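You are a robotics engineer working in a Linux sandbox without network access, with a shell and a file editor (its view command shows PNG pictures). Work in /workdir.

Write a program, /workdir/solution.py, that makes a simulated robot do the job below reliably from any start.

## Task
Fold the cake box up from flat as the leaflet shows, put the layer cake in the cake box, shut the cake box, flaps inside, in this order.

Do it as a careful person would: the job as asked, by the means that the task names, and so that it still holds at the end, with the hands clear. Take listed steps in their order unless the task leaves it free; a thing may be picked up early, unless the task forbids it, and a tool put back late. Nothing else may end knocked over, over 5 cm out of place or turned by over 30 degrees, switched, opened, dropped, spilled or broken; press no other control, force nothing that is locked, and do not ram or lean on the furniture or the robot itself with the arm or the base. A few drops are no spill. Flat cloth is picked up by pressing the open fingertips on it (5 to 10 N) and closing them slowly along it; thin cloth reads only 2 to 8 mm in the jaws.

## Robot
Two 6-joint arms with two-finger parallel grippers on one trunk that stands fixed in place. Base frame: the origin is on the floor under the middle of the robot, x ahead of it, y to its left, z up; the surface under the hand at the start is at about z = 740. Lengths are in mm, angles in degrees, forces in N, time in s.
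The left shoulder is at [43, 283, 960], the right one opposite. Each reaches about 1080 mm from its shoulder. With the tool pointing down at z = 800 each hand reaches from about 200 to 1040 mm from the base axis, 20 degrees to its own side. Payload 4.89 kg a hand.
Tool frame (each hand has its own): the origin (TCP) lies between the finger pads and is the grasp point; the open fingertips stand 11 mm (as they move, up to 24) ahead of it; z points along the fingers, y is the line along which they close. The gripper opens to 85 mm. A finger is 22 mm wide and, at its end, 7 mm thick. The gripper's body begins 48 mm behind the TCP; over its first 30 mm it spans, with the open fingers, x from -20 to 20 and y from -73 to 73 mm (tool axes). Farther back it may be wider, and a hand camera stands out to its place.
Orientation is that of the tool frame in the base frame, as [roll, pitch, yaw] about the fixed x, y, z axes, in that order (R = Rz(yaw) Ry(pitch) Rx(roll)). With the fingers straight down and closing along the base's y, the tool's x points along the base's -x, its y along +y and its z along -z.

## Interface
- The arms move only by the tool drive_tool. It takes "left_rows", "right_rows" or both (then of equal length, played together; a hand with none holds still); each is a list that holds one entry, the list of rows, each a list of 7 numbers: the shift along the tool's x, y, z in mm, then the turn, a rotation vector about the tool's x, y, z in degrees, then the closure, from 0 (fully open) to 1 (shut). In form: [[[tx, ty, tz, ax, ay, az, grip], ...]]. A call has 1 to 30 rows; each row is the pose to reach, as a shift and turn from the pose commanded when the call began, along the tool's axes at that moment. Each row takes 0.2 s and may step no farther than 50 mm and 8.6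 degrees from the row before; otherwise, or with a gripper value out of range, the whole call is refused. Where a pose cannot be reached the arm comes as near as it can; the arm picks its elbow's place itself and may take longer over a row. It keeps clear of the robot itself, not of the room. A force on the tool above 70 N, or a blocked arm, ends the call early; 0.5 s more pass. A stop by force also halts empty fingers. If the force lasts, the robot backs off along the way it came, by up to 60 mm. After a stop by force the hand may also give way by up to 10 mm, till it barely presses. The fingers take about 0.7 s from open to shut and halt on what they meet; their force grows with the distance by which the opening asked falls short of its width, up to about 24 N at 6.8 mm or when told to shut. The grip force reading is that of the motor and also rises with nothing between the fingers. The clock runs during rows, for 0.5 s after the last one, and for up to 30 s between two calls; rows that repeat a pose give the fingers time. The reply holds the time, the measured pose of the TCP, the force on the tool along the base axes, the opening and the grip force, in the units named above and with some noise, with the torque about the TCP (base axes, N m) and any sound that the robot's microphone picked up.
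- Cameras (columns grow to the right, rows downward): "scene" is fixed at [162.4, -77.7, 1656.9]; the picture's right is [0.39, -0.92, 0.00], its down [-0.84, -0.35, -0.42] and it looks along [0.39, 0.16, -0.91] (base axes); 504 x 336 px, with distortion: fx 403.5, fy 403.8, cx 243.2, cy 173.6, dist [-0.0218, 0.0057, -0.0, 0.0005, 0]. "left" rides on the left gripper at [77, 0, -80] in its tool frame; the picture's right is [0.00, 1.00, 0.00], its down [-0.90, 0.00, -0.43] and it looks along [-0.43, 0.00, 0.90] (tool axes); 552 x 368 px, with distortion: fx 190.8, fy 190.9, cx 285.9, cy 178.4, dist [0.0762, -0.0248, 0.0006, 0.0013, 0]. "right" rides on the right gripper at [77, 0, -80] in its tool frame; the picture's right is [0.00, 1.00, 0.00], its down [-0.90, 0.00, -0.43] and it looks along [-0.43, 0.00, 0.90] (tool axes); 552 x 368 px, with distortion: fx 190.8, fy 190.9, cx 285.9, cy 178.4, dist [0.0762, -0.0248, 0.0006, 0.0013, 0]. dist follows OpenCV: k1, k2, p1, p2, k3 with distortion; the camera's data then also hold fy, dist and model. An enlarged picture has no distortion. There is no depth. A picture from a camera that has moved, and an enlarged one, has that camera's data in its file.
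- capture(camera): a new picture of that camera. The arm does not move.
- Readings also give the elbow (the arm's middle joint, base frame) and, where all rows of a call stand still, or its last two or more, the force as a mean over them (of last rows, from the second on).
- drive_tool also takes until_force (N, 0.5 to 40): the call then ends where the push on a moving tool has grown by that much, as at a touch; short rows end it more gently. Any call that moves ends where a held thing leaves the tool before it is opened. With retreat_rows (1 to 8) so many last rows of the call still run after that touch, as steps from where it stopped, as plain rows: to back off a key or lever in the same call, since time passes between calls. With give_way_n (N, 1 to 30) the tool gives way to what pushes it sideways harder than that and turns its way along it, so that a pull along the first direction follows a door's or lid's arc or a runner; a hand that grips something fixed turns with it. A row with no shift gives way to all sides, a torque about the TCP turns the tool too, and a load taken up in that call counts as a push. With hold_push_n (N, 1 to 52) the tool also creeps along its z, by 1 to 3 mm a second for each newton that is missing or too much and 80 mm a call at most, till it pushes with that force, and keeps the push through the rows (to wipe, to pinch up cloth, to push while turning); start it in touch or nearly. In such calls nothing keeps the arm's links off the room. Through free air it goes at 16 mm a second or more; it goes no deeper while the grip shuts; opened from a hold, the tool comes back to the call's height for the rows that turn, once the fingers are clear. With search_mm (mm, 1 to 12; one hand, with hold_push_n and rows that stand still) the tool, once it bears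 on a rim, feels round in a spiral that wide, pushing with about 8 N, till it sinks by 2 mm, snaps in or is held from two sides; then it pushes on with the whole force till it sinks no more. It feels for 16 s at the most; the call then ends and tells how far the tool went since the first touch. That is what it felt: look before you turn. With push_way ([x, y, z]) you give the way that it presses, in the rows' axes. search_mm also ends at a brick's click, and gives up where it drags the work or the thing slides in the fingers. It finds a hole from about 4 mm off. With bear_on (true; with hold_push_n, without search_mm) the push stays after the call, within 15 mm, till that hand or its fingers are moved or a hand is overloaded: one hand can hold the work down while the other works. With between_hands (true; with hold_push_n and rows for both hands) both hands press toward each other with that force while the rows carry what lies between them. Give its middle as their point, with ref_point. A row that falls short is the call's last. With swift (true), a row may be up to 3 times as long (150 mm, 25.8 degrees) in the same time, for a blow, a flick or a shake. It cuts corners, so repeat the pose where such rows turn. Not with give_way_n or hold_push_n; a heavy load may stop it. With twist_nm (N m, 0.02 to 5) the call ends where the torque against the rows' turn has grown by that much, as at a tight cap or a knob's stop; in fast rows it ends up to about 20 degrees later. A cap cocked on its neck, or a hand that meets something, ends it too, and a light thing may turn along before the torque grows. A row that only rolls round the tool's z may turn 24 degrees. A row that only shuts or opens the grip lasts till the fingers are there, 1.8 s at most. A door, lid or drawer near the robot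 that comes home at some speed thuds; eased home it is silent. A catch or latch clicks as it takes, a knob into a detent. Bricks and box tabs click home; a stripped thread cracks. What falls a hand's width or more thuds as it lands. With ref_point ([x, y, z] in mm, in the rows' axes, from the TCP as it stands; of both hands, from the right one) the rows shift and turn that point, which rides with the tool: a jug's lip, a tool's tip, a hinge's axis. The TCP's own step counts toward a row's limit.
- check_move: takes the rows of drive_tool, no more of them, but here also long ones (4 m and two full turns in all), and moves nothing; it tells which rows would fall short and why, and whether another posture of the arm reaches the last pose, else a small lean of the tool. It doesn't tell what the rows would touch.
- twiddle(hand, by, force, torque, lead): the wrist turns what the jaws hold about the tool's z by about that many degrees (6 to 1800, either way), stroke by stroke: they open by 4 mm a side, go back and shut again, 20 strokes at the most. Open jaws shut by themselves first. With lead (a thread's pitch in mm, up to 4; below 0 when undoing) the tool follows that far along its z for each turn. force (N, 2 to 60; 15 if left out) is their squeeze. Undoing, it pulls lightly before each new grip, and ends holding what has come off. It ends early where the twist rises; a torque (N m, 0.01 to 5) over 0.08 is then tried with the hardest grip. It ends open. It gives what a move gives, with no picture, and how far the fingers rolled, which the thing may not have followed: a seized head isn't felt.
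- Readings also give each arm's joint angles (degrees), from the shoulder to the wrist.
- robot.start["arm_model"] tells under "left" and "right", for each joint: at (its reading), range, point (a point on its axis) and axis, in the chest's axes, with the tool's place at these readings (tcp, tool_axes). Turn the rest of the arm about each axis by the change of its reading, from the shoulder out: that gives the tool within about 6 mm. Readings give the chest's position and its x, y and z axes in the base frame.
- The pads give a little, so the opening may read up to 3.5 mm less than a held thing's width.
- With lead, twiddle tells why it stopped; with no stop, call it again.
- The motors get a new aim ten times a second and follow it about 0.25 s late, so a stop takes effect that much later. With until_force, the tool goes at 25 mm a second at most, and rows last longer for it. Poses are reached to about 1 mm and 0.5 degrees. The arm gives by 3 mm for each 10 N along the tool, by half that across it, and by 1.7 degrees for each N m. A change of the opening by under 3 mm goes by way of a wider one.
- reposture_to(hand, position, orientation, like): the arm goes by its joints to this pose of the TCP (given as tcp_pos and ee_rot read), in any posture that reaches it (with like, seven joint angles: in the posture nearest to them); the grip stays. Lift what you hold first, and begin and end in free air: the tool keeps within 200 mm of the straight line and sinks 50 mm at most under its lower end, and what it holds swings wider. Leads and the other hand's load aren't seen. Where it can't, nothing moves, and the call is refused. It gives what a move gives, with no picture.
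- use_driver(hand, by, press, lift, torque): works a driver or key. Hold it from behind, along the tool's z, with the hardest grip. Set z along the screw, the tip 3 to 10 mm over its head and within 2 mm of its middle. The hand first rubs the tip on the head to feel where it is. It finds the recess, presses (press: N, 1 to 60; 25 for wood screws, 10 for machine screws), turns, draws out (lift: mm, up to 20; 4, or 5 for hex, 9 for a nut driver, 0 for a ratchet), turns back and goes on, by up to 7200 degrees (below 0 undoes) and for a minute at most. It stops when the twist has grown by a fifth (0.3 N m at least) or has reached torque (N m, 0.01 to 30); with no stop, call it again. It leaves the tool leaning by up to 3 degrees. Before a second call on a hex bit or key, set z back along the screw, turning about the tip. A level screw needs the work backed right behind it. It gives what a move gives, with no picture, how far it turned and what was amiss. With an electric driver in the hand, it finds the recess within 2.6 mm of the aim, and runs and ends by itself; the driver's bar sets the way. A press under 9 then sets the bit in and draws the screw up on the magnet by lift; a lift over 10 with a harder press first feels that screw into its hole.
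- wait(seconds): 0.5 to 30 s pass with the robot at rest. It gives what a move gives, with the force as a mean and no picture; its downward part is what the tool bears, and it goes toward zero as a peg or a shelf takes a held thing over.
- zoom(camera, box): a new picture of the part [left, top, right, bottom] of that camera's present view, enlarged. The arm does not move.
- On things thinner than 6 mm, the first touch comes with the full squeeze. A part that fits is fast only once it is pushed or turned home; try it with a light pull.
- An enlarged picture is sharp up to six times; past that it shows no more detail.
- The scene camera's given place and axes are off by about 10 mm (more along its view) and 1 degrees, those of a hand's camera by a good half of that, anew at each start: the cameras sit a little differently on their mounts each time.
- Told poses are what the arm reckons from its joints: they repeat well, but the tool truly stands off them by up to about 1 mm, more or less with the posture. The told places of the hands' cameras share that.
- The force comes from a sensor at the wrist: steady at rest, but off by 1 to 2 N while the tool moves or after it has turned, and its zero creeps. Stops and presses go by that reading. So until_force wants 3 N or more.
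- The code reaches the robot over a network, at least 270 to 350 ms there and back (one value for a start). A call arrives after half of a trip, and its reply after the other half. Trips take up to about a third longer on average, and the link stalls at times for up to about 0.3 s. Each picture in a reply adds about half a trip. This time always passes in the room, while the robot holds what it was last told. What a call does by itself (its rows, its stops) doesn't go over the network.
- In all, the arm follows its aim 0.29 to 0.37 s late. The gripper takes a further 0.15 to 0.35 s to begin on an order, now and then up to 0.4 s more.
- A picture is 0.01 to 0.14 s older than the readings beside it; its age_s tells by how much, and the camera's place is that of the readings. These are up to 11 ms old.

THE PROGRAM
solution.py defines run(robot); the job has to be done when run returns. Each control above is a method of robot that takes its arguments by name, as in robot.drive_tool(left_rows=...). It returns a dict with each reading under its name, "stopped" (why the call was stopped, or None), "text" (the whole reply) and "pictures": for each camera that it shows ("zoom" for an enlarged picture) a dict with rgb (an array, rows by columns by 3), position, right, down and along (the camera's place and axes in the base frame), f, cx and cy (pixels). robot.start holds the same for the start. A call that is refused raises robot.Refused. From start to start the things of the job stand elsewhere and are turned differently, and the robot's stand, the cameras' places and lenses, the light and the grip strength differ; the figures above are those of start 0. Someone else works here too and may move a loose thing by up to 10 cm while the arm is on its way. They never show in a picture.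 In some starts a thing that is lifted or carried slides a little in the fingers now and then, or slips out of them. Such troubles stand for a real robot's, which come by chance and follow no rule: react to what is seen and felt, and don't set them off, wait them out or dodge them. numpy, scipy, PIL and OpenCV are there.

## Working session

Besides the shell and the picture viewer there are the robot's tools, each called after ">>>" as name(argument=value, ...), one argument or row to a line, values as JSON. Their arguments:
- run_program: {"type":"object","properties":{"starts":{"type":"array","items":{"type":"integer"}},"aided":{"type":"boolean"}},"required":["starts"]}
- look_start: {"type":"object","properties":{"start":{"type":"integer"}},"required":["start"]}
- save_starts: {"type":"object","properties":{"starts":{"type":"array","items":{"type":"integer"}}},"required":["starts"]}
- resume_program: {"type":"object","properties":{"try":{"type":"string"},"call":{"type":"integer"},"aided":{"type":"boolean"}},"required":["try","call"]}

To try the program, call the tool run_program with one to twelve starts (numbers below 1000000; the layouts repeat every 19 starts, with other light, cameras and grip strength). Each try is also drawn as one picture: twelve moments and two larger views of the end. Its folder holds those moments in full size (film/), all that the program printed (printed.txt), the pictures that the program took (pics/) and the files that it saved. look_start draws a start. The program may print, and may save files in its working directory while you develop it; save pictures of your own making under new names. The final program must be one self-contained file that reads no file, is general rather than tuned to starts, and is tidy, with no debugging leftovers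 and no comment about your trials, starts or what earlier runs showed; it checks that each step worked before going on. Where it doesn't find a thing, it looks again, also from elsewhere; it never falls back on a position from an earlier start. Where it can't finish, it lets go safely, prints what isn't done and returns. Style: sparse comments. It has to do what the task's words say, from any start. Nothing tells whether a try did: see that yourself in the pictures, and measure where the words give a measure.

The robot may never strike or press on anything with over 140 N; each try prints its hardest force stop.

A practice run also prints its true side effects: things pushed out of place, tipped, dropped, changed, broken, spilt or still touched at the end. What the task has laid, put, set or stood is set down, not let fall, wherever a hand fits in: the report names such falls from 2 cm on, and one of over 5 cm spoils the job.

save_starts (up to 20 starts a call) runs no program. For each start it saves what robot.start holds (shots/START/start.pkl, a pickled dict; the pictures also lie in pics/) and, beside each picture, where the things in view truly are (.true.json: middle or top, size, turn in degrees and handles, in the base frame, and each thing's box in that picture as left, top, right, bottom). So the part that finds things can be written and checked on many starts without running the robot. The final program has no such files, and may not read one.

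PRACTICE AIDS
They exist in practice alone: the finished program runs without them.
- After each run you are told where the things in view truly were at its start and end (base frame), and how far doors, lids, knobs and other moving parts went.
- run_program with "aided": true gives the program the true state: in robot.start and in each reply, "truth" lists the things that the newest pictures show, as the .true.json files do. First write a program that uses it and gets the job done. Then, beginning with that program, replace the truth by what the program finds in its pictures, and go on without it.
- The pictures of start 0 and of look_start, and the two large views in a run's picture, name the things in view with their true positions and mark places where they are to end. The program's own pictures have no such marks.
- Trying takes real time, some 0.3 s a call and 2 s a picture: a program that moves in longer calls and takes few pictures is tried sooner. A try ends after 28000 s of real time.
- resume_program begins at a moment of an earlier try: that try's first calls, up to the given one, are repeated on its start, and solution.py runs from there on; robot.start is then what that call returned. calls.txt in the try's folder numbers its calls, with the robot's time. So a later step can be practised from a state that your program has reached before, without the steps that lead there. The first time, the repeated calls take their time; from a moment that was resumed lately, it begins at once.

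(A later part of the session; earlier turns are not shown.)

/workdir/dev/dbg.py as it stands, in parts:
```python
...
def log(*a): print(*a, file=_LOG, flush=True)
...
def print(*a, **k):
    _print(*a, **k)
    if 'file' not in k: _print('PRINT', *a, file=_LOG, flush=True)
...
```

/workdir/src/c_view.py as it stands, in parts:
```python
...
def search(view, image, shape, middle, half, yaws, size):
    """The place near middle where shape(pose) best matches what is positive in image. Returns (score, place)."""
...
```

View /workdir/runs/049_start0/film.png

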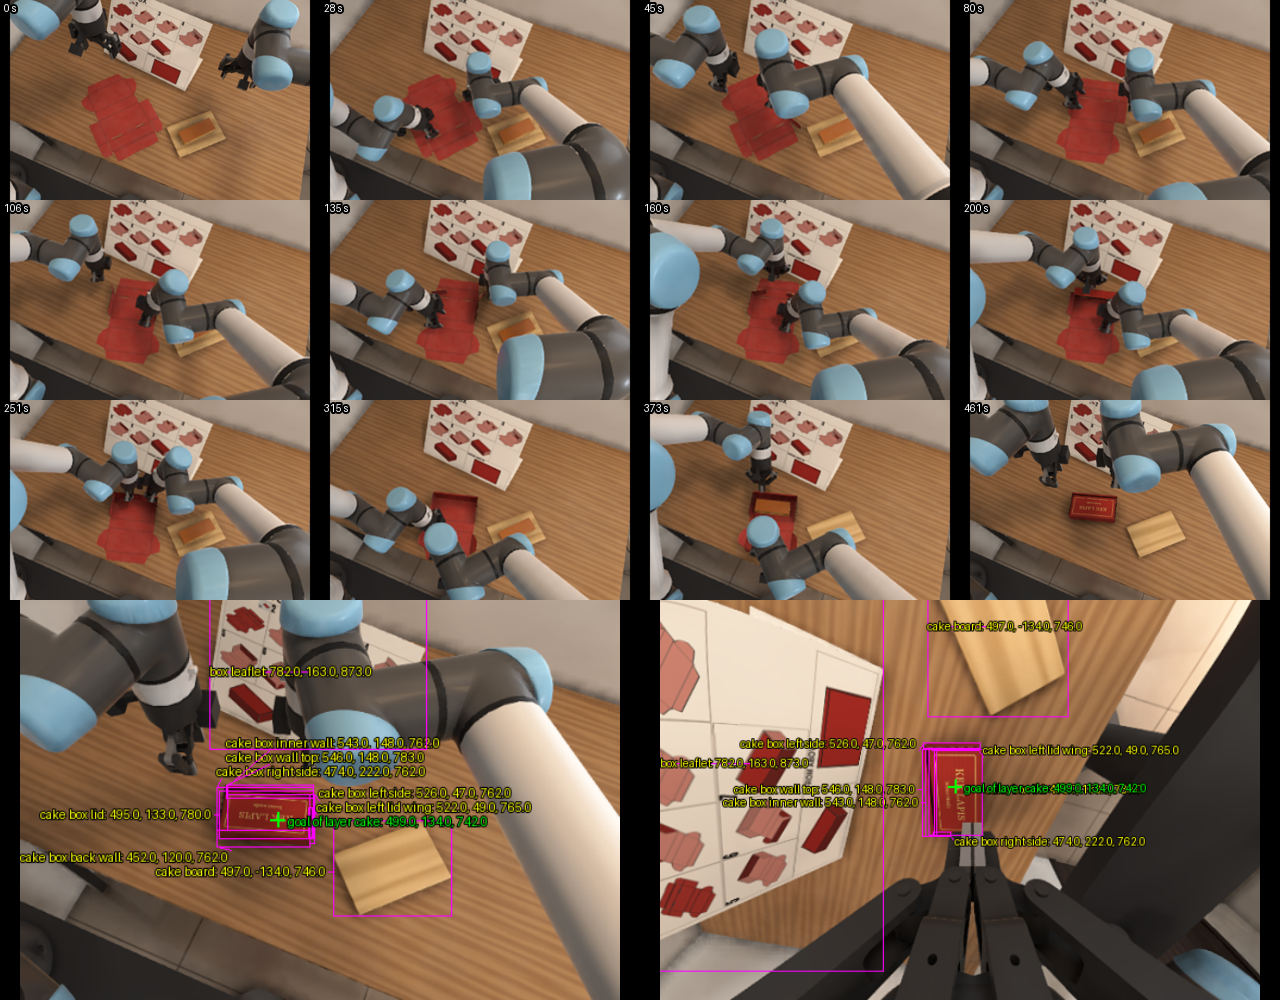

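```bash
cd /workdir && cat src/e_poses.py src/b_card.py src/d_arms.py
```

```text
# ---- Tool poses in the box frame. k = 1 or -1 names an end of the box. ----

def tool(point, heading, offset, lean=(0, 0)):
    """The tool's own point offset lies at point, its x runs along heading, and the wrist leans along x and y."""
    R = axes([*-np.tan(np.radians(lean)), -1], [cosd(heading), sind(heading), 0])
    return pose(R, np.asarray(point, float) - R @ offset)


def outward(k):
    return 90 - 90 * k


def holder(k, x, y, width, swing=0):
    """Two open fingertips on the card, the wrist leaning out of the other hand's way."""
    heading = outward(k) + swing
    lean = 20 * np.array([cosd(heading), sind(heading)])
    return lambda z: (tool((k * x, y, z), heading, (11, 0, tips(width)), lean), width)


def ridge_holder(z):
    """The shut fingers on the front wall, leaning away from the lid."""
    return tool((55, -50, 44 + z), 90, (5, 0, TIP), (0, -22)), 0


def lid_holder(z):
    """One fingertip on the front wall, and one as a ceiling for the lid to slide under."""
    return holder(1, 42, -19, 50)(44 + z)


# A shut finger whose narrow face stands d outside of a crease, at height z.
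def end_finger(k, crease, y):
    return lambda d, z: tool((k * (crease + d), y, z), outward(k), (-11, 0, TIP))


def front_finger(crease):
    return lambda d, z: tool((15, crease - d, z), 90, (11, 0, TIP))


def rear_finger(crease, x, lean=0):
    return lambda d, z: tool((x, crease + d, z), 90, (-11, 0, TIP), (lean, 0))


def ear_finger(k, a):
    """The shut fingertip rolls on the ear's outer face, corner after corner, so that it does not drag the side along."""
    corner, radius = ((-11, 7), 46) if a < 34 else ((-7, 13), 39) if a < 90 else ((7, 13), 25)
    x, y = [94, -47.4] - radius * np.array([sind(a), cosd(a)]) - corner + .8 * np.array([cosd(a), -sind(a)])
    return tool((k * x, y, np.interp(a, [0, 90], [7, 14])), outward(k), (0, 0, TIP))


def straddle(front, inner, lean, slack=0):
    """One finger behind the front wall and one on the inner wall, for these angles of the two."""
    way = lambda a: np.array([-cosd(a), sind(a)])
    foot, across = np.array([-49.5, .8]), way(180 - lean)
    top = foot + 42.2 * way(front)
    ridge = top + 4.8 * way(front + np.interp(inner, [85, 160, 180], [8, 25, 55]))
    touch = ridge + 25 * way(front + inner) + (.8 + 7 * max(0, sind(180 - front - inner - lean))) * way(front + inner - 90)
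    normal = way(front + 90)
    width = slack + max(((touch - foot) @ normal + .8) / (across @ normal), (touch - ridge) @ across + .8, (touch - top) @ across + .8)
    return tool((20, *touch), 0, (0, -width / 2, tips(width)), (0, -lean)), width


def ridge_finger(z):
    return tool((-52, -48 + max(0, 46 - z) / 4, z), 180, (11, 0, TIP), (-20, 0)), 0


def lid_guide(k, back, lid, along, x, slant=1, below=-.8):
    """An open hand at one end of the lid: the inner finger on the lid, the outer one beside the wing."""
    point = (k * x, *lid_point(back, lid, along, below))
    return tool(point, 90 - 28 * slant * k, (-11, -25 * k, tips(50)), (15 * slant * k, 0)), 50


def cake_grip(x, y, z, heading=180):
    return tool((x, y, z), heading, (0, 0, tips(CAKE[1])))


def wall_grip(k, flip, z=12):
    return tool((k * 92.5, 0, z), 90 * flip, (0, 0, TIP))


# ---- The card. Box frame: x along the long side, y toward the lid, z up from the table. ----

def mirrored(half):
    return half + [(-x, y) for x, y in half[::-1]]


def card_panels():
    """name: (parent, point on the crease, axis of the crease, outline as it lies flat)"""
    across = lambda parent, y, half: (parent, (0, y), (np.sign(y), 0, 0), mirrored(half))
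    panels = {
        'base': (None, None, None, mirrored([(91, -49.5), (91, 49.6)])),
        'front': across('base', -49.5, [(91.5, -49.5), (91.5, -91.7)]),
        'ridge': across('front', -91.7, [(88.5, -91.7), (88.2, -96.5)]),
        'inner': across('ridge', -96.5, [(88.2, -96.5), (85.5, -137.5), (66.3, -137.5), (66, -139.4), (33, -139.4), (32.7, -137.5)]),
        'back': across('base', 49.6, [(91.3, 49.6), (91.3, 91.6)]),
        'lid': across('back', 91.6, [(87.5, 91.6), (87.5, 183.6)]),
        'flap': across('lid', 183.6, [(82.3, 183.6), (70.5, 217.6)]),
    }
    side = [(91, -47.4), (133, -47.4), (133, 47.1), (91, 47.1)]
    ear = [(93, -47.4), (93, -103), (121.5, -103), (131.7, -83), (131.7, -47.4)]
    wing = [(87.5, 96.2), (93, 97.3), (100, 101), (107, 108), (112, 115.5), (117, 124.5), (122.3, 135.5), (122.3, 164.5), (87.5, 178.7)]
    for k in (1, -1):
        flip = lambda outline: [(k * x, y) for x, y in outline]
        panels['side', k] = ('base', (91 * k, 0), (0, -k, 0), flip(side))
        panels['ear', k] = (('side', k), (0, -47.4), (-1, 0, 0), flip(ear))
        panels['wing', k] = ('lid', (87.5 * k, 0), (0, -k, 0), flip(wing))
    return panels


def edge_points(outline, spacing):
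    """Points along an outline, with the direction of the edge at each."""
    outline = np.array(outline, float)
    points, ways = [], []
    for a, b in zip(outline, np.roll(outline, -1, 0)):
        length = np.linalg.norm(b - a)
        n = int(length / spacing)
        points += [a + (b - a) * (i + .5) / n for i in range(n)]
        ways += [(b - a) / length] * n
    return np.pad(points, ((0, 0), (0, 1))), np.pad(ways, ((0, 0), (0, 1)))


PANELS = card_panels()
CORNERS = {name: np.pad(np.array(p[3], float), ((0, 0), (0, 1))) for name, p in PANELS.items()}
EDGES = {name: edge_points(p[3], 4) for name, p in PANELS.items()}


def folded(B, angles):
    """The pose of each panel, for a box at B with its creases at these angles."""
    poses = {}
    for name, (parent, point, axis, _) in PANELS.items():
        if parent is None:
            poses[name] = shifted(B, [0, 0, .8])
        elif angles.get(name):
            R, p = turn(axis, angles[name]), np.array([*point, 0])
            poses[name] = poses[parent] @ pose(R, p - R @ p)
        else:
            poses[name] = poses[parent]
    return poses


def card_shape(B, angles):
    return [apply(T, CORNERS[name]) for name, T in folded(B, angles).items()]


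def lid_point(back, lid, along, below):
    """(y, z) of a point so far along the lid from its crease and so far under it."""
    slope = 180 - back - lid
    return (49.6 + 42 * cosd(back) - along * cosd(slope) - below * sind(slope),
            .8 + 42 * sind(back) + along * sind(slope) - below * cosd(slope))


# ---- The arms ----

SHOULDER = {'left': np.array([60, 420.0]), 'right': np.array([60, -420.0])}
SIDE = {'left': 1, 'right': -1}
HAND = {1: 'left', -1: 'right'}
OTHER = {'left': 'right', 'right': 'left'}
TIP = 23.8


def tips(width):
    """How far the fingertips stand ahead of the TCP at this opening."""
    return TIP + 57.15 * (np.sqrt(1 - (width / 114.3 - .106) ** 2) - .994)


def arm_posture(hand, T):
    """The wrist's distance from the shoulder's axis, the stretch of the arm and the roll of its last joint."""
    wrist = T[..., :3, 3] - 242 * T[..., :3, 2]
    way = wrist[..., :2] - SHOULDER[hand]
    radius = np.maximum(np.linalg.norm(way, axis=-1), 135)
    plane = bearing(way) + SIDE[hand] * np.degrees(np.arcsin(134 / radius))
    tilt = np.arctan2(T[..., 0, 2] * cosd(plane) + T[..., 1, 2] * sind(plane), -T[..., 2, 2])
    stretch = np.hypot(np.sqrt(radius ** 2 - 134 ** 2) - 100 * np.cos(tilt), wrist[..., 2] - 960 - 100 * np.sin(tilt))
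    return radius, stretch, wrap(bearing(T[..., 0]) - plane - 180)


def strain(hand, T):
    """By about how many mm a tool pose is out of easy reach; below zero it has room to spare."""
    radius, stretch, roll = arm_posture(hand, T)
    other = np.linalg.norm(T[..., :2, 3] - SHOULDER[OTHER[hand]], axis=-1)
    shelf = np.where(T[..., 2, 3] < TABLE + 90, 190 + 58 * np.abs(T[..., 0, 1]) - T[..., 0, 3], -99)
    return np.maximum.reduce([stretch - 805, 300 - radius, 280 - other, 2 * (np.abs(roll) - 162), shelf])


def within_reach(hand, T):
    """T, drawn toward the shoulder or away from it as far as the arm needs."""
    for _ in range(3):
        radius, stretch, _ = arm_posture(hand, T)
        way = (apply(T, [0, 0, -242])[:2] - SHOULDER[hand]) / radius
        T = shifted(T, [*way * (max(310 - radius, 0) - max(stretch - 808, 0)), 0])
    return T


def overhead(hand, xy, height, heading):
    """The tool pointing down over xy, or as near to that as is easily reached."""
    return within_reach(hand, pose(axes(-UP, [cosd(heading), sind(heading), 0]), [max(xy[0], 270), xy[1], TABLE + height]))


class Arms:
    """Keeps track of the commanded poses and turns lists of poses into rows."""

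    def __init__(self, robot):
        self.robot, self.state = robot, robot.start
        self.aim = {hand: self.place(hand) for hand in HANDS}
        self.trust = {hand: 2 for hand in HANDS}
        self.zero = {hand: np.array(self.state[hand + '_force']) for hand in HANDS}
        self.opening = {hand: min(self.width(hand), 85) for hand in HANDS}

    def place(self, hand):
        return pose(Rotation.from_euler('xyz', self.state[hand + '_ee_rot'], degrees=True).as_matrix(), self.state[hand + '_tcp_pos'])

    def width(self, hand):
        return self.state[hand + '_grip_width']

    def force(self, hand):
        return np.array(self.state[hand + '_force']) - self.zero[hand]

    def settle(self, *hands):
        """The hands stand in free air: zero their force and check the commanded pose against the measured one."""
        for hand in hands:
            self.zero[hand] = np.array(self.state[hand + '_force'])
            if np.linalg.norm(self.place(hand)[:3, 3] - self.aim[hand][:3, 3]) > 2:
                self.trust[hand] = 0
            self.aim[hand] = blend(self.aim[hand], self.place(hand), 1 / (1 + self.trust[hand]))
            self.trust[hand] = min(self.trust[hand] + 1, 6)

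    def resync(self, hand):
        T = self.place(hand)
        give = T[:3, :3] @ (T[:3, :3].T @ self.force(hand) * [.15, .15, .3])
        self.aim[hand], self.trust[hand] = shifted(T, -give), 0

    def rows(self, paths):
        rows = {}
        for hand, path in paths.items():
            rows[hand + '_rows'], last = [[]], np.zeros(3)
            for T, width in path:
                v = rotvec(self.aim[hand], T)
                last = min(v, v - 360 * v / (np.linalg.norm(v) + 1e-9), key=lambda v: np.linalg.norm(v - last)) if v.any() else v
                shift = (np.linalg.inv(self.aim[hand]) @ T)[:3, 3]
                rows[hand + '_rows'][0].append([float(x) for x in (*shift, *last, np.clip(1 - width / 85, 0, 1))])
        return rows

    def paths(self, ways, step, twist, smooth=False):
        """ways: for each hand a list of poses or (pose, opening). The lists run in step."""
        stops = {}
        for hand, way in ways.items():
            stops[hand] = [(self.aim[hand], self.opening[hand])]
            for item in way + way[-1:] * (max(map(len, ways.values())) - len(way)):
                stops[hand].append(item if isinstance(item, tuple) else (item, stops[hand][-1][1]))
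        paths = {hand: [] for hand in ways}
        for legs in zip(*[zip(way, way[1:]) for way in stops.values()]):
            sizes = [max(np.linalg.norm((B - A)[:3, 3]) / step, np.linalg.norm(rotvec(A, B)) / twist) for (A, _), (B, _) in legs]
            n = max(1, int(np.ceil(max(sizes) - 1e-6)))
            for hand, ((A, a), (B, b)) in zip(ways, legs):
                paths[hand] += [(blend(A, B, i / n), a + (b - a) * i / n if smooth else b) for i in range(1, n + 1)]
        return paths

    def go(self, ways, step=40, twist=8, smooth=False, carrying=False, **options):
        """Returns False if the move ended early, at the touch asked for or because the load left the hand."""
        paths = self.paths(ways, step, twist, smooth)
        while any(paths.values()):
            self.state = self.robot.drive_tool(**self.rows({hand: path[:30] for hand, path in paths.items()}), **options)
            why, short = self.state['stopped'] or '', 'out of reach' in self.state['text']
            row = re.search(r'row (\d+)', why)
            done = int(row.group(1)) if row else 30
            for hand, path in paths.items():
                self.aim[hand], self.opening[hand] = path[:done][-1]
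                if why or short or 'hold_push_n' in options:
                    self.resync(hand)
            if 'held thing' in why and not carrying:
                paths = self.paths({hand: path[done - 1:] for hand, path in paths.items()}, step, twist)
            elif why and ('held thing' in why or 'until_force' in options):
                return False
            elif why or short:
                raise Failed(why) if why else OutOfReach('a pose was out of reach')
            else:
                paths = {hand: path[30:] for hand, path in paths.items()}
        return True

    def route(self, hand, T, width, height):
        """Up to that height, across and down to T, turning the way that keeps the last joint in its range."""
        now, level = self.aim[hand], max(TABLE + height, self.aim[hand][2, 3], T[2, 3])
        A, B = (within_reach(hand, raised(P, level - P[2, 3])) for P in (now, T))
        plain = wrap(bearing(B[:, 0]) - bearing(A[:, 0]))
        roll = arm_posture(hand, B)[2] - arm_posture(hand, A)[2]
        half = turn(UP, (plain + 360 * np.round((roll - plain) / 360)) / 2)
        middle = blend(pose(half @ A[:3, :3], A[:3, 3]), pose(half.T @ B[:3, :3], B[:3, 3]), .5)
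        return [raised(now, np.clip(TABLE + 110 - now[2, 3], 0, 70)), A, (within_reach(hand, middle), width), B, T]

    def can(self, ways):
        paths = self.paths(ways, 150, 60)
        if max(map(len, paths.values())) > 30:
            paths = self.paths(ways, 900, 170)
        return 'fall short' not in self.robot.check_move(**self.rows(paths))['text']

    def clear_ways(self, routes):
        """The routes run together if they can, else one after the other; None if neither works."""
        for late in (None, *routes):
            ways = {hand: [self.aim[hand]] * len(routes[OTHER[hand]]) + way if hand == late else way for hand, way in routes.items()}
            if self.can(ways):
                return ways

    def travel(self, routes):
        ways = self.clear_ways(routes)
        if not ways:
            raise OutOfReach('the hands cannot get there')
        self.go(ways)

    def bear(self, hand, force):
        """Presses straight down, and goes on pressing while the other hand works."""
        down = [float(v) for v in -self.aim[hand][2, :3]]
        self.go({hand: [self.aim[hand]] * 5}, hold_push_n=float(np.clip(force + self.zero[hand][2], 1, 52)), bear_on=True, push_way=down)
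        if self.force(hand)[2] < force / 2:
            raise Failed('the holding finger found nothing to press on')
```

```bash
cd /workdir && for s in 4 7 9 15 18; do echo == $s; awk '/crease_lid/{f=1} f' runs/049_start$s/log.txt | cut -c1-200 | head -16; done
```

```text
== 4
crease_lid [] #217
    glance lr err[-0.6 0.7 0.2] sh0.84 n298
    glance r err[2.2 1.8 0.5] sh1.00 n107
    catch off -1.6 d -4.4 z -0.8 f[0.0 9.1 4.7]
  look #239 t392 [532.9 101.6 115.2] err[-0.3 0.3 -0.8] sh0.99 w+=36/34 w-=35/34 flap=64/64 back=34/31 lid=40/44
tuck_lid [] #239
    glance lr err[0.6 1.6 -0.6] sh0.90 n422
    guide (56, 44, 68, 69, 0.6) l[-0.4 -0.1 0.2] r[-1.7 0.1 1.0] err[1.0 2.5 -0.6] back=19 lid=87 w+=34 w-=34 flap=64
    guide (56, 44, 68, 44) l[0.8 -0.3 -0.3] r[-1.9 0.2 0.4] err[2.3 3.0 0.4] back=19 lid=87 w+=56 w-=70 flap=64
    guide (52, 95, 47.5, 44) l[5.8 -2.2 12.6] r[-7.3 1.6 14.9] err[1.9 2.1 0.4] back=1 lid=129 w+=60 w-=60 flap=64
    guide (52, 95, 47.5, 57) l[-0.8 -0.2 0.8] r[-1.2 -0.4 1.8] err[1.9 2.1 0.4] back=5 lid=130 w+=44 w-=48 flap=64
    guide (52, 118, 48, 58) l[7.4 11.6 34.3] r[-3.7 15.7 35.7] err[1.8 4.3 0.4] back=5 lid=130 w+=43 w-=45 flap=64
    guide (52, 118, 48, 58, 1, -15) l[-0.4 2.1 4.6] r[-2.1 0.7 5.5] err[1.8 4.3 0.4] back=4 lid=130 w+=42 w-=43 flap=64
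  look #254 t418 [533.7 99.7 113.7] err[-0.2 0.4 -0.3] sh0.80 w+=41/42 w-=88/44 flap=65/64 back=14/13 lid=75/77
tuck_lid [] #254
    glance lr err[0.9 2.5 0.0] sh0.93 n452
== 7
crease_lid [] #231
    glance lr err[1.6 0.6 -0.3] sh0.84 n248
    glance r err[7.1 -3.0 -0.3] sh0.82 n93
    catch off 2.0 d -2.2 z -1.0 f[-1.7 12.2 4.0]
  look #250 t446 [484.5 95.3 83.0] err[0.2 0.6 0.0] sh0.99 w+=37/33 w-=36/33 flap=66/65 back=47/49 lid=36/33
tuck_lid [] #250
    glance lr err[1.7 0.8 0.6] sh0.88 n314
    guide (56, 44, 68, 69, 0.6) l[-0.2 0.8 0.1] r[-0.1 0.7 0.0] err[1.7 0.8 0.6] back=60 lid=38 w+=33 w-=33 flap=65
    guide (56, 44, 68, 44) l[2.0 -0.9 -0.6] r[-2.5 0.7 0.7] err[1.7 0.8 -0.4] back=58 lid=40 w+=84 w-=96 flap=65
    guide (52, 95, 47.5, 44) l[3.3 0.7 4.6] r[-1.3 2.3 5.0] err[3.1 22.1 0.6] back=58 lid=60 w+=79 w-=98 flap=65
    guide (52, 95, 47.5, 57) l[0.2 0.2 -0.2] r[0.2 0.6 0.4] err[4.1 22.3 0.6] back=65 lid=48 w+=46 w-=69 flap=65
    guide (52, 118, 48, 58) l[2.0 2.2 11.3] r[-3.3 3.7 9.8] err[4.4 23.2 -0.4] back=73 lid=70 w+=45 w-=61 flap=65
    guide (52, 118, 48, 58, 1, -15) l[0.2 0.5 -0.3] r[-0.4 0.6 -0.7] err[3.1 26.1 -0.4] back=74 lid=37 w+=45 w-=56 flap=65
  look #267 t477 [538.6 89.5 82.7] err[0.4 0.4 -0.3] sh0.84 w+=46/45 w-=55/54 flap=63/65 back=47/49 lid=33/30
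tuck_lid [] #267
    glance lr err[2.0 2.5 -0.0] sh0.88 n394
== 9
crease_lid [] #221
    glance lr err[-0.4 -0.7 0.3] sh0.96 n299
    glance r err[0.8 -0.0 0.6] sh0.99 n117
    catch off -0.0 d -3.0 z -1.3 f[-1.0 8.3 3.9]
  look #242 t417 [446.0 61.8 111.4] err[-0.2 0.0 0.4] sh0.99 ridge=92/86 inner=87/94 w+=36/34 w-=35/34 flap=65/65 back=33/31 lid=41/43
tuck_lid [] #242
    glance lr err[-0.6 1.0 0.5] sh0.91 n439
    guide (56, 44, 68, 69, 0.6) l[1.1 1.2 0.0] r[-0.7 0.4 1.4] err[-0.6 1.0 -0.5] back=20 lid=86 w+=34 w-=34 flap=65
    guide (56, 44, 68, 44) l[1.4 0.4 1.0] r[-1.7 0.8 0.6] err[-1.2 2.3 0.5] back=18 lid=88 w+=70 w-=52 flap=65
    guide (52, 95, 47.5, 44) l[12.4 -1.1 17.1] r[-3.7 1.5 12.5] err[-1.2 2.3 0.5] lid=129 w+=61 w-=60 flap=65
    guide (52, 95, 47.5, 57) l[0.1 -0.8 2.3] r[-0.2 1.5 1.1] err[-1.0 0.1 0.5] back=8 lid=128 w+=49 w-=45 flap=65
    guide (52, 118, 48, 58) l[7.0 12.7 39.2] r[-3.9 16.0 37.1] err[-0.6 1.0 0.5] back=8 lid=129 w+=44 w-=42 flap=65
    guide (52, 118, 48, 58, 1, -15) l[2.4 2.0 6.3] r[0.4 3.0 7.6] err[-0.9 3.2 0.5] back=8 lid=129 w+=42 w-=42 flap=65
  look #257 t445 [448.2 60.5 111.4] err[0.3 -0.3 0.4] sh0.80 ridge=92/85 inner=87/94 w+=42/43 w-=39/42 flap=67/65 back=15/12 lid=72/75
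tuck_lid [] #257
    glance lr err[0.0 2.0 0.5] sh0.96 n446
== 15
crease_lid [] #263
    glance lr err[-0.1 -0.0 -0.1] sh0.99 n272
    glance r err[2.5 -2.6 0.1] sh0.99 n74
    catch off 1.5 d -2.2 z -0.6 f[-0.5 10.2 4.3]
  look #282 t489 [722.2 134.1 107.1] err[0.0 -0.2 0.1] sh0.98 w+=35/34 w-=35/34 flap=65/65 back=36/33 lid=39/42
tuck_lid [] #282
    glance lr err[0.5 1.7 0.6] sh0.93 n387
    guide (56, 44, 68, 69, 0.6) l[0.6 -0.1 -0.1] r[0.2 0.5 -0.4] err[0.5 1.7 0.6] back=48 lid=53 w+=34 w-=34 flap=65
    guide (56, 44, 68, 44) l[2.5 -0.5 -0.8] r[-2.2 0.3 -0.4] err[-0.5 2.0 0.6] back=47 lid=55 w+=90 w-=89 flap=65
    guide (52, 95, 47.5, 44) l[2.1 0.4 0.7] r[-1.9 -0.9 1.1] err[-0.5 2.0 0.6] back=38 lid=105 w+=90 w-=89 flap=65
    guide (52, 95, 47.5, 57) l[-0.5 -0.5 0.2] r[0.2 -0.2 -0.1] err[0.5 1.7 0.6] back=40 lid=104 w+=87 w-=87 flap=65
    guide (52, 118, 48, 58) l[0.3 0.5 0.3] r[-0.7 -0.2 0.4] err[0.5 1.7 0.6] back=42 lid=123 w+=87 w-=87 flap=65
    guide (52, 118, 48, 58, 1, -15) l[0.0 -0.6 -1.0] r[-0.7 -0.3 -0.8] err[0.5 1.7 0.6] back=42 lid=123 w+=87 w-=87 flap=65
  look #295 t513 [721.9 133.4 107.1] err[-0.6 0.3 0.1] sh0.97 w+=88/87 w-=88/87 flap=65/65 back=42/42 lid=122/123
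push_home [] #295
    glance lr err[-0.4 0.2 0.1] sh0.94 n408
== 18
crease_lid [] #251
    glance lr err[1.0 1.2 -0.3] sh0.94 n307
    glance r err[0.6 2.3 -0.5] sh0.99 n120
    catch off -2.2 d -3.8 z -1.2 f[1.0 6.0 2.8]
  look #272 t466 [581.0 210.9 90.4] err[-1.1 2.0 -0.6] sh0.98 w+=36/34 w-=18/16 flap=64/64 back=33/32 lid=42/43
tuck_lid [] #272
    glance lr err[-0.9 3.2 -0.6] sh0.87 n453
    guide (56, 44, 68, 69, 0.6) l[0.8 -0.3 0.2] r[-0.1 0.0 0.9] err[-0.9 3.2 -0.6] back=34 lid=70 w+=34 w-=17 flap=64
    guide (56, 44, 68, 44) l[1.8 -1.3 -1.0] r[-3.5 0.1 0.7] err[-8.0 -1.8 0.4] back=29 lid=79 w+=103 w-=58 flap=64
    guide (52, 95, 47.5, 44) l[0.1 -0.8 5.2] r[-4.2 1.2 8.3] err[-8.0 -2.7 -0.6] back=19 lid=120 w+=102 w-=56 flap=64
    guide (52, 95, 47.5, 57) l[0.2 -0.6 -0.7] r[-0.2 -0.9 0.4] err[-8.0 -2.7 -0.6] back=26 lid=119 w+=87 w-=40 flap=64
    guide (52, 118, 48, 58) l[4.1 10.2 29.6] r[-6.8 10.4 27.3] err[-8.0 -0.7 -0.6] back=27 lid=119 w+=87 w-=38 flap=64
    guide (52, 118, 48, 58, 1, -15) l[-0.7 0.0 0.6] r[-1.1 0.8 2.8] err[-9.0 0.2 0.4] back=28 lid=118 w+=87 w-=36 flap=64
  look #286 t493 [577.8 218.8 90.0] err[-1.2 2.2 0.0] sh0.94 w+=88/87 w-=29/26 flap=64/64 back=37/37 lid=92/94
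tuck_lid [] #286
    glance lr err[-0.9 2.7 0.5] sh0.93 n329
```

```bash
cd /workdir && cat dev/dbg.py
```

```text
# ======== development add-on ========
import pickle, time, traceback, os
np.set_printoptions(precision=1, suppress=True, linewidth=170)
_LOG = open('log.txt', 'w')
def log(*a): print(*a, file=_LOG, flush=True)
TRUE = {'right side': ('side', 1), 'left side': ('side', -1), 'right front ear': ('ear', 1), 'left front ear': ('ear', -1), 'front wall': 'front', 'wall top': 'ridge', 'inner wall': 'inner',
        'back wall': 'back', 'lid': 'lid', 'right lid wing': ('wing', 1), 'left lid wing': ('wing', -1), 'lid flap': 'flap'}
nm = lambda n: n if isinstance(n, str) else n[0][0] + '+-'[n[1] < 0]
v3 = lambda v: '[' + ' '.join(f'{x:.1f}' for x in v) + ']'


class Spy:
    def __init__(s, robot):
        s._r, s.n, s.t, s.things, s.start, s.Refused, s.hard = robot, 0, 0, {}, robot.start, robot.Refused, 0
        s.note(robot.start)

    def note(s, r):
        t = r.get('truth') or []
        if isinstance(t, dict): t = t.get('things', t)
        s.things.update({k['name'].replace('cake box ', ''): k for k in t})
        s.t = r.get('time_s', s.t)

    def __getattr__(s, name):
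        def call(**kw):
            r = getattr(s._r, name)(**kw)
            s.n += 1; s.note(r)
            if r.get('stopped') and 'held thing' not in r['stopped']: log(f'      #{s.n} stop:', r['stopped'][:110])
            for l in r.get('text', '').split('\n'):
                if any(w in l for w in ('click', 'thud', 'out of reach', 'fall short', 'crack')): log(f'      #{s.n} {name}:', l[:170])
            return r
        return call

    def place(s, name='cake box'):
        b = s.things.get(name)
        return b and np.array([*b['centre'][:2], b['yaw']])

    def angles(s):
        return {v: s.things[k]['now'] for k, v in TRUE.items() if k in s.things}

    def err(s, place, name='cake box'):
        t = s.place(name)
        if t is None: return ''
        d = turn(UP, -t[2]) @ [*(place - t)[:2], 0]
        return 'err' + v3([d[0], d[1], wrap(place[2] - t[2]) if name == 'cake box' else wrap(2 * (place[2] - t[2])) / 2])


def true_angles(spy, names=None):
    return ' '.join(f'{nm(n)}={a:.0f}' for n, a in spy.angles().items() if abs(a) >= .5 and (names is None or n in names))


def wrap_method(cls, name, after=None, before=None):
    plain = getattr(cls, name)
    def method(self, *a, **k):
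        if before: before(self, *a, **k)
        try:
            r = plain(self, *a, **k)
        except Failed as e:
            if name in ('glance', 'catch', 'look'): log(f'    {name} FAILED #{self.robot.n}', e, f'share {FITS[-1].share:.2f}', self.robot.err(FITS[-1].place), 'was', self.robot.err(self.place), true_angles(self.robot))
            raise
        if after: after(self, r, *a, **k)
        return r
    setattr(cls, name, method)


FITS, SHOTS = [], []
wrap_method(Fit, '__init__', after=lambda f, *a, **k: FITS.__setitem__(slice(None), FITS[-6:] + [f]))
wrap_method(Eyes, 'see', after=lambda j, v, c: SHOTS.append(dict(n=j.robot.n, camera=c, pic={**v.pic, 'rgb': cv2.imencode('.png', v.pic['rgb'])[1]}, seat=v.seat, place=j.place, angles=dict(j.angles), things=dict(j.robot.things), doing=getattr(j, 'doing', ''))))
STATE = ('seats', 'place', 'angles', 'locked', 'cake', 'lack', 'floor')
def after_look(j, r, *a, **k):
    spy = j.robot; T = spy.angles()
    log(f'  look #{spy.n} t{spy.t:.0f} {v3(j.place)} {spy.err(j.place)} sh{max([f.share for f in FITS if f.place is j.place] + [0]):.2f}', ' '.join(f"{nm(n)}={j.angles[n]:.0f}" + (f"/{T[n]:.0f}" if n in T else '') for n in j.angles if not (j.locked and n in LOCKED and abs(T.get(n, 90) - j.angles[n]) < 6)))
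    pickle.dump({k: getattr(j, k, 0) for k in STATE}, open(f'state_{spy.n}.pkl', 'wb'))
def after_survey(j, r):
    log(f'survey #{j.robot.n} t{j.robot.t:.0f} {v3(j.place)} {j.robot.err(j.place)} sh{FITS[-1].share:.2f} cake {v3(j.cake)} {j.robot.err(j.cake, "layer cake")}')
    pickle.dump(j.room.__dict__ | {'grid': None}, open('room.pkl', 'wb'))
    pickle.dump({k: getattr(j, k, 0) for k in STATE}, open(f'state_{j.robot.n}.pkl', 'wb'))
wrap_method(Eyes, 'look', after_look)
wrap_method(Eyes, 'survey', after_survey)
wrap_method(Eyes, 'glance', lambda j, r, *h, **k: log(f"    glance {''.join(x[0] for x in h)} {j.robot.err(j.place)} sh{FITS[-1].share:.2f} n{len(FITS[-1].error)}"))
wrap_method(Job, 'catch', lambda j, r, hand, f, reach, force: log(f'    catch off {r[0]:.1f} d {r[1] - reach:.1f} z {r[2]:.1f} f{v3(j.push(hand))}'))
wrap_method(Job, 'sight_cake', lambda j, r: log(f'    cake {v3(j.cake)} {j.robot.err(j.cake, "layer cake")}'))
wrap_method(Job, 'cake_is_in', lambda j, r: log(f'    cake in {r} {j.robot.err(j.cake, "layer cake")}', v3(apply(np.linalg.inv(j.B), [*j.cake[:2], TABLE]))))
wrap_method(Job, 'guide', lambda j, r, way, step: log(f"    guide {way[-1]} l{v3(j.push('left'))} r{v3(j.push('right'))} {j.robot.err(j.place)}", true_angles(j.robot, ('back', 'lid', 'flap', *WINGS))))
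wrap_method(Job, 'best_place', lambda j, r, st: log(f'    goal {v3(r[0])} lack {r[1]:.0f}'))
def after_go(j, r, hand, way, **k):
    if j.doing == 'pushing the lid home': log(f"    go {hand} tip{v3(apply(np.linalg.inv(j.B) @ j.arms.place(hand), [0, 0, TIP]))} l{v3(j.push('left'))} r{v3(j.push('right'))} {j.robot.err(j.place)}", true_angles(j.robot, ('back', 'lid', 'flap', *WINGS)))
wrap_method(Job, 'go', after_go)
wrap_method(Job, 'set_cake_down', before=lambda j: log(f"    set down: width {j.arms.width('right'):.1f} grip {j.arms.state['right_gripper_force']:.1f}"), after=lambda j, r: log(f"    down at {j.arms.place('right')[2, 3] - TABLE - tips(52):.1f}", j.robot.things['layer cake'].get('foot_top_z') if j.robot.things else ''))
for _n in ('fold_side', 'slide', 'fold_ear', 'hook_inner', 'raise_front', 'lock_front', 'crease_wing', 'crease_flap', 'put_cake', 'crease_lid', 'tuck_lid', 'push_home'):
    wrap_method(Job, _n, before=lambda j, *a, _n=_n, **k: log(_n, [x for x in a if isinstance(x, (int, str))], f'#{j.robot.n}'))
_print = print
def print(*a, **k):
    _print(*a, **k)
    if 'file' not in k: _print('PRINT', *a, file=_LOG, flush=True)
_run = run
def run(robot):
    spy = Spy(robot)
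    try:
        (resume if 'resume' in globals() else _run)(spy)
    except Exception:
        log(traceback.format_exc()); _print(traceback.format_exc()[-400:])
    finally:
        log(f'end #{spy.n} t{spy.t:.0f}', true_angles(spy))
        pickle.dump(SHOTS, open('shots.pkl', 'wb'))


def restored(spy, folder, n):
    j = Job(spy); spy.n = n
    j.__dict__.update(pickle.load(open(f'/workdir/runs/{folder}/state_{n}.pkl', 'rb')))
    j.room = Room.__new__(Room); j.room.__dict__.update(pickle.load(open(f'/workdir/runs/{folder}/room.pkl', 'rb'))); j.room.grid = Grid((650, 50), 700, 4)
    return j
```

```bash
cd /workdir && cat > dev/gl.py <<'E'
import re,sys,glob,numpy as np,collections
D=collections.defaultdict(list)
for f in sorted(sum([glob.glob(f'runs/{r}_start*/log.txt') for r in sys.argv[1:]],[])):
    step=None;last=None
    for l in open(f):
        m=re.match(r'(\w+) \[',l)
        if m: step=m.group(1); 
        e=re.search(r'err\[(\S+) (\S+) (\S+)\]',l)
        if not e: continue
        e=np.array([float(x) for x in e.groups()])
        if m is None and l.strip().startswith(('look','survey')): last=e; D[step,'look after'].append(e)
        elif l.strip().startswith('glance') and 'FAILED' not in l: D[step,'glance '+('2' if len(l.split()[1])==2 else '1')].append(e)
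for k,v in D.items():
    v=np.array(v); print(f'{str(k):36s} n{len(v):3d} mean',np.round(v.mean(0),1),'rms',np.round(np.sqrt((v**2).mean(0)),1),'max',np.round(np.abs(v).max(0),1))
E
python3 dev/gl.py 049; echo; awk '/crease_wing/{f=1} /crease_lid/{f=0} f' runs/049_start18/log.txt | cut -c1-220; echo; cut -c1-220 runs/049_start13/log.txt
```

```text
(None, 'look after')                 n  8 mean [-0.2  0.   0.1] rms [0.6 0.6 0.3] max [1.1 1.3 0.4]
('fold_side', 'glance 2')            n 19 mean [ 0.2  0.6 -0.1] rms [0.9 0.9 0.2] max [1.6 2.1 0.4]
('fold_side', 'glance 1')            n 19 mean [ 0.1  0.6 -0.1] rms [1.  1.1 0.3] max [2.4 2.5 0.6]
('fold_side', 'look after')          n 19 mean [-0.   0.6 -0. ] rms [0.7 0.9 0.3] max [1.4 1.8 0.6]
('slide', 'glance 1')                n 12 mean [ 0.3  0.1 -0. ] rms [1.2 0.4 0.3] max [2.4 1.  0.5]
('slide', 'look after')              n 12 mean [ 0.1  1.  -0. ] rms [0.8 1.1 0.2] max [1.9 1.5 0.5]
('fold_ear', 'glance 2')             n 14 mean [-0.1  1.4 -0.1] rms [0.8 1.5 0.2] max [1.3 2.4 0.3]
('fold_ear', 'glance 1')             n 14 mean [-0.3  1.8 -0.1] rms [1.  1.9 0.2] max [1.5 3.1 0.4]
('fold_ear', 'look after')           n 14 mean [-0.3  1.3 -0.1] rms [0.8 1.4 0.2] max [1.6 2.  0.3]
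('hook_inner', 'glance 2')           n  7 mean [-0.   1.3 -0.1] rms [0.9 1.5 0.2] max [1.6 2.4 0.4]
('hook_inner', 'glance 1')           n  7 mean [ 0.3  1.2 -0.1] rms [0.8 1.3 0.2] max [1.9 2.1 0.4]
('hook_inner', 'look after')         n  7 mean [0.  1.6 0.2] rms [0.8 1.7 0.2] max [1.4 2.8 0.4]
('raise_front', 'glance 2')          n  7 mean [-0.4  2.3  0.1] rms [0.8 2.4 0.2] max [1.1 3.4 0.3]
('raise_front', 'glance 1')          n  7 mean [ 0.7  1.  -0. ] rms [1.  1.2 0.2] max [2.  2.1 0.3]
('raise_front', 'look after')        n  7 mean [-0.6  1.4 -0.1] rms [1.  1.5 0.4] max [1.7 1.9 0.6]
('lock_front', 'glance 2')           n  9 mean [-0.3  2.1  0. ] rms [1.  2.1 0.4] max [1.6 3.1 0.7]
('lock_front', 'glance 1')           n  9 mean [-0.1  1.4  0.1] rms [0.5 1.5 0.4] max [0.8 2.3 0.6]
('lock_front', 'look after')         n  9 mean [ 0.2  1.2 -0. ] rms [0.9 1.3 0.3] max [1.7 2.  0.4]
('crease_wing', 'glance 2')          n 14 mean [ 0.1  1.3 -0.1] rms [0.7 1.5 0.2] max [1.5 2.4 0.4]
('crease_wing', 'glance 1')          n 14 mean [ 0.2  1.  -0.1] rms [1.  1.4 0.2] max [2.3 3.1 0.4]
('crease_wing', 'look after')        n 14 mean [ 0.2  0.8 -0.1] rms [0.7 1.  0.2] max [1.4 1.5 0.4]
('crease_flap', 'glance 2')          n  7 mean [ 0.2  0.9 -0.2] rms [0.6 1.  0.3] max [1.2 2.  0.5]
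('crease_flap', 'glance 1')          n  7 mean [ 1.1  1.7 -0.1] rms [1.6 1.9 0.3] max [3.2 2.7 0.5]
('crease_flap', 'look after')        n  7 mean [0.1 0.4 0.2] rms [0.9 0.7 0.3] max [1.7 1.5 0.5]
('put_cake', 'glance 1')             n 15 mean [0.7 0.  0.1] rms [1.1 0.7 0.4] max [2.6 1.1 0.6]
('put_cake', 'look after')           n  8 mean [-0.1  0.4  0. ] rms [0.9 0.8 0.4] max [1.5 1.4 0.6]
('crease_lid', 'glance 2')           n  7 mean [0.3 0.4 0. ] rms [1.3 0.7 0.3] max [2.  1.2 0.5]
('crease_lid', 'glance 1')           n  7 mean [ 2.8 -0.7  0.1] rms [3.4 2.5 0.4] max [7.1 4.3 0.6]
('crease_lid', 'look after')         n  7 mean [-0.1  0.3 -0.2] rms [0.6 0.8 0.5] max [1.1 2.  0.8]
('tuck_lid', 'glance 2')             n 27 mean [0.6 2.3 0.1] rms [1.1 2.5 0.4] max [2.  4.  0.6]
('tuck_lid', 'look after')           n 27 mean [ 0.3  1.  -0.2] rms [0.9 1.3 0.4] max [1.9 2.6 0.8]
('push_home', 'glance 2')            n  2 mean [-0.6 -0.   0. ] rms [0.6 0.3 0.1] max [0.7 0.3 0.1]
('push_home', 'glance 1')            n  2 mean [-0.2  0.1  0.2] rms [0.8 0.2 0.2] max [0.9 0.3 0.2]
('push_home', 'look after')          n  2 mean [-0.8  0.2 -0.2] rms [0.8 0.2 0.2] max [0.8 0.3 0.2]

crease_wing [1] #147
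    glance lr err[-1.1 2.4 0.0] sh0.84 n473
    glance l err[-1.5 0.9 0.0] sh0.87 n207
    catch off 1.3 d -2.2 z -1.1 f[7.5 0.3 2.1]
  look #163 t273 [527.5 191.5 84.1] err[-0.6 1.5 0.1] sh0.99 w+=47/44
crease_wing [-1] #163
    glance lr err[-0.5 1.7 0.2] sh0.97 n398
    glance r err[-0.8 2.1 0.2] sh1.00 n169
    catch off -0.2 d -2.2 z -0.0 f[-7.1 0.8 3.2]
  look #179 t297 [527.7 192.0 84.2] err[-0.2 1.3 0.2] sh0.95 w+=47/44 w-=47/44
crease_flap [] #179
    glance lr err[-0.0 1.3 0.2] sh0.98 n293
    glance r err[0.4 2.6 0.3] sh1.00 n67
    catch off -4.3 d -9.4 z 0.5 f[-1.3 10.5 0.8]
  look #203 t338 [531.0 194.5 85.3] err[-0.6 1.0 0.3] sh0.98 w+=47/44 w-=48/44 flap=65/64
    cake in False err[0.2 2.9 0.1] [-296.9 -26.4 0.0]
put_cake [] #203
    cake [533.8 -103.9 105.9] err[-0.3 2.4 0.9]
    glance l err[-0.3 0.6 0.5] sh0.89 n179
    glance FAILED #214 the box is no longer where it was share 0.09 err[-92.2 -18.1 12.8] was err[-92.0 -19.3 14.5] s+=89 s-=89 e+=90 e-=90 front=89 ridge=87 inner=92 w+=44 flap=64
    set down: width 52.0 grip 15.8
      #215 stop: stopped in row 4 (right hand): the force on the tool changed by as much as was asked; the commanded pose now l
    down at 23.8 [740.0, 774.0]
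PRINT putting the cake in: the box is no longer where it was
  look #223 t373 [543.5 287.0 70.3] err[-1.5 1.1 0.3] sh0.93 w+=46/44 w-=10/6 flap=64/64
    cake in False err[2.6 0.8 0.6] [-113.7 67.7 0.0]
    goal [583.7 210.6 90.0] lack -15
slide [] #223
    glance l err[-1.7 0.5 -0.1] sh0.84 n188
  look #234 t398 [582.1 211.4 89.5] err[-0.6 0.9 -0.5] sh0.92 w+=45/44 w-=8/6 flap=65/64
put_cake [] #234
    cake [504.3 90.7 88.6] err[-0.3 1.7 -0.4]
    glance l err[0.4 1.0 -0.5] sh0.91 n182
    glance l err[0.2 1.1 -0.4] sh0.93 n167
    set down: width 52.0 grip 10.9
      #247 stop: stopped in row 9 (right hand): the force on the tool changed by as much as was asked; the commanded pose now l
    down at 17.0 [742.0, 772.0]
  look #251 t427 [582.1 211.5 89.4] err[-0.5 0.9 -0.6] sh0.88 w+=46/44 w-=18/16 flap=64/64
    cake in True err[0.5 -0.1 2.0] [2.0 4.0 0.0]

survey #9 t13 [779.3 71.0 218.9] err[-0.2 0.1 -0.1] sh0.99 cake [627.2 -79.8 129.9] err[0.6 2.5 -1.1]
    goal [735.0 206.3 52.0] lack 7
fold_side [1, 'right', 0, 0] #10
    glance lr err[0.9 -0.2 -0.2] sh0.96 n407
    glance r err[0.8 -0.2 -0.2] sh1.00 n159
    catch FAILED #26 the finger did not catch the card's edge share 1.00 err[1.6 -0.9 -0.2] was err[1.6 -0.9 -0.2] 
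PRINT folding up a side: the finger did not catch the card's edge
  look #31 t50 [779.7 71.1 218.9] err[0.7 0.5 -0.1] sh0.98 s+=0/0 s-=1/0
    goal [734.8 206.4 52.0] lack 7
fold_side [1, 'right', 0, 0] #32
    glance lr err[1.6 0.3 -0.2] sh0.96 n399
    glance r err[1.4 0.2 -0.3] sh1.00 n158
    catch off -5.0 d -6.5 z 9.0 f[7.0 0.6 7.8]
  look #53 t87 [780.2 71.4 218.8] err[0.3 0.6 -0.2] sh0.96 s+=4/0 s-=0/0 e+=-4/0
    goal [735.3 206.6 52.0] lack 7
fold_side [1, 'right', 0, 0] #54
    glance lr err[1.1 0.3 -0.2] sh0.92 n406
    glance r err[0.2 0.5 -0.5] sh0.99 n156
    catch FAILED #70 the finger did not catch the card's edge share 0.99 err[1.0 -0.1 -0.5] was err[1.0 -0.1 -0.5] 
PRINT folding up a side: the finger did not catch the card's edge
  look #75 t122 [780.9 71.5 218.8] err[0.4 0.3 -0.2] sh0.98 s+=0/0 s-=0/0 e+=1/-0
    goal [733.6 202.2 52.0] lack 7
fold_side [1, 'right', 0, 0] #76
    glance lr err[1.1 -0.1 -0.3] sh0.91 n407
    glance r err[0.2 -0.1 -0.6] sh0.98 n161
    catch FAILED #92 the finger did not catch the card's edge share 0.98 err[0.2 -0.1 -0.6] was err[0.2 -0.1 -0.6] 
PRINT folding up a side: the finger did not catch the card's edge
  look #97 t155 [781.3 71.8 218.8] err[-0.0 0.4 -0.2] sh0.98 s+=1/0 s-=1/0 e+=1/-0
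    goal [734.0 202.4 52.0] lack 7
fold_side [1, 'right', 0, 0] #98
    glance lr err[1.0 0.1 -0.2] sh0.90 n408
    glance r err[0.1 -0.6 -0.5] sh1.00 n159
      #106 stop: stopped in row 2 (right hand): the force on the tool passed its limit at 70 N (the readings are from after the
PRINT folding up a side: stopped in row 2 (right hand): the force on the tool passed its limit at 70 N (the readings are from after the stop); the commanded pose is now the measured one
  look #110 t174 [781.4 71.9 218.8] err[0.5 -0.2 -0.2] sh0.98 s+=0/0 s-=0/0 e+=1/-0
PRINT Not done: folding up a side and what comes after it (it did not work in five attempts).
end #112 t178 
```

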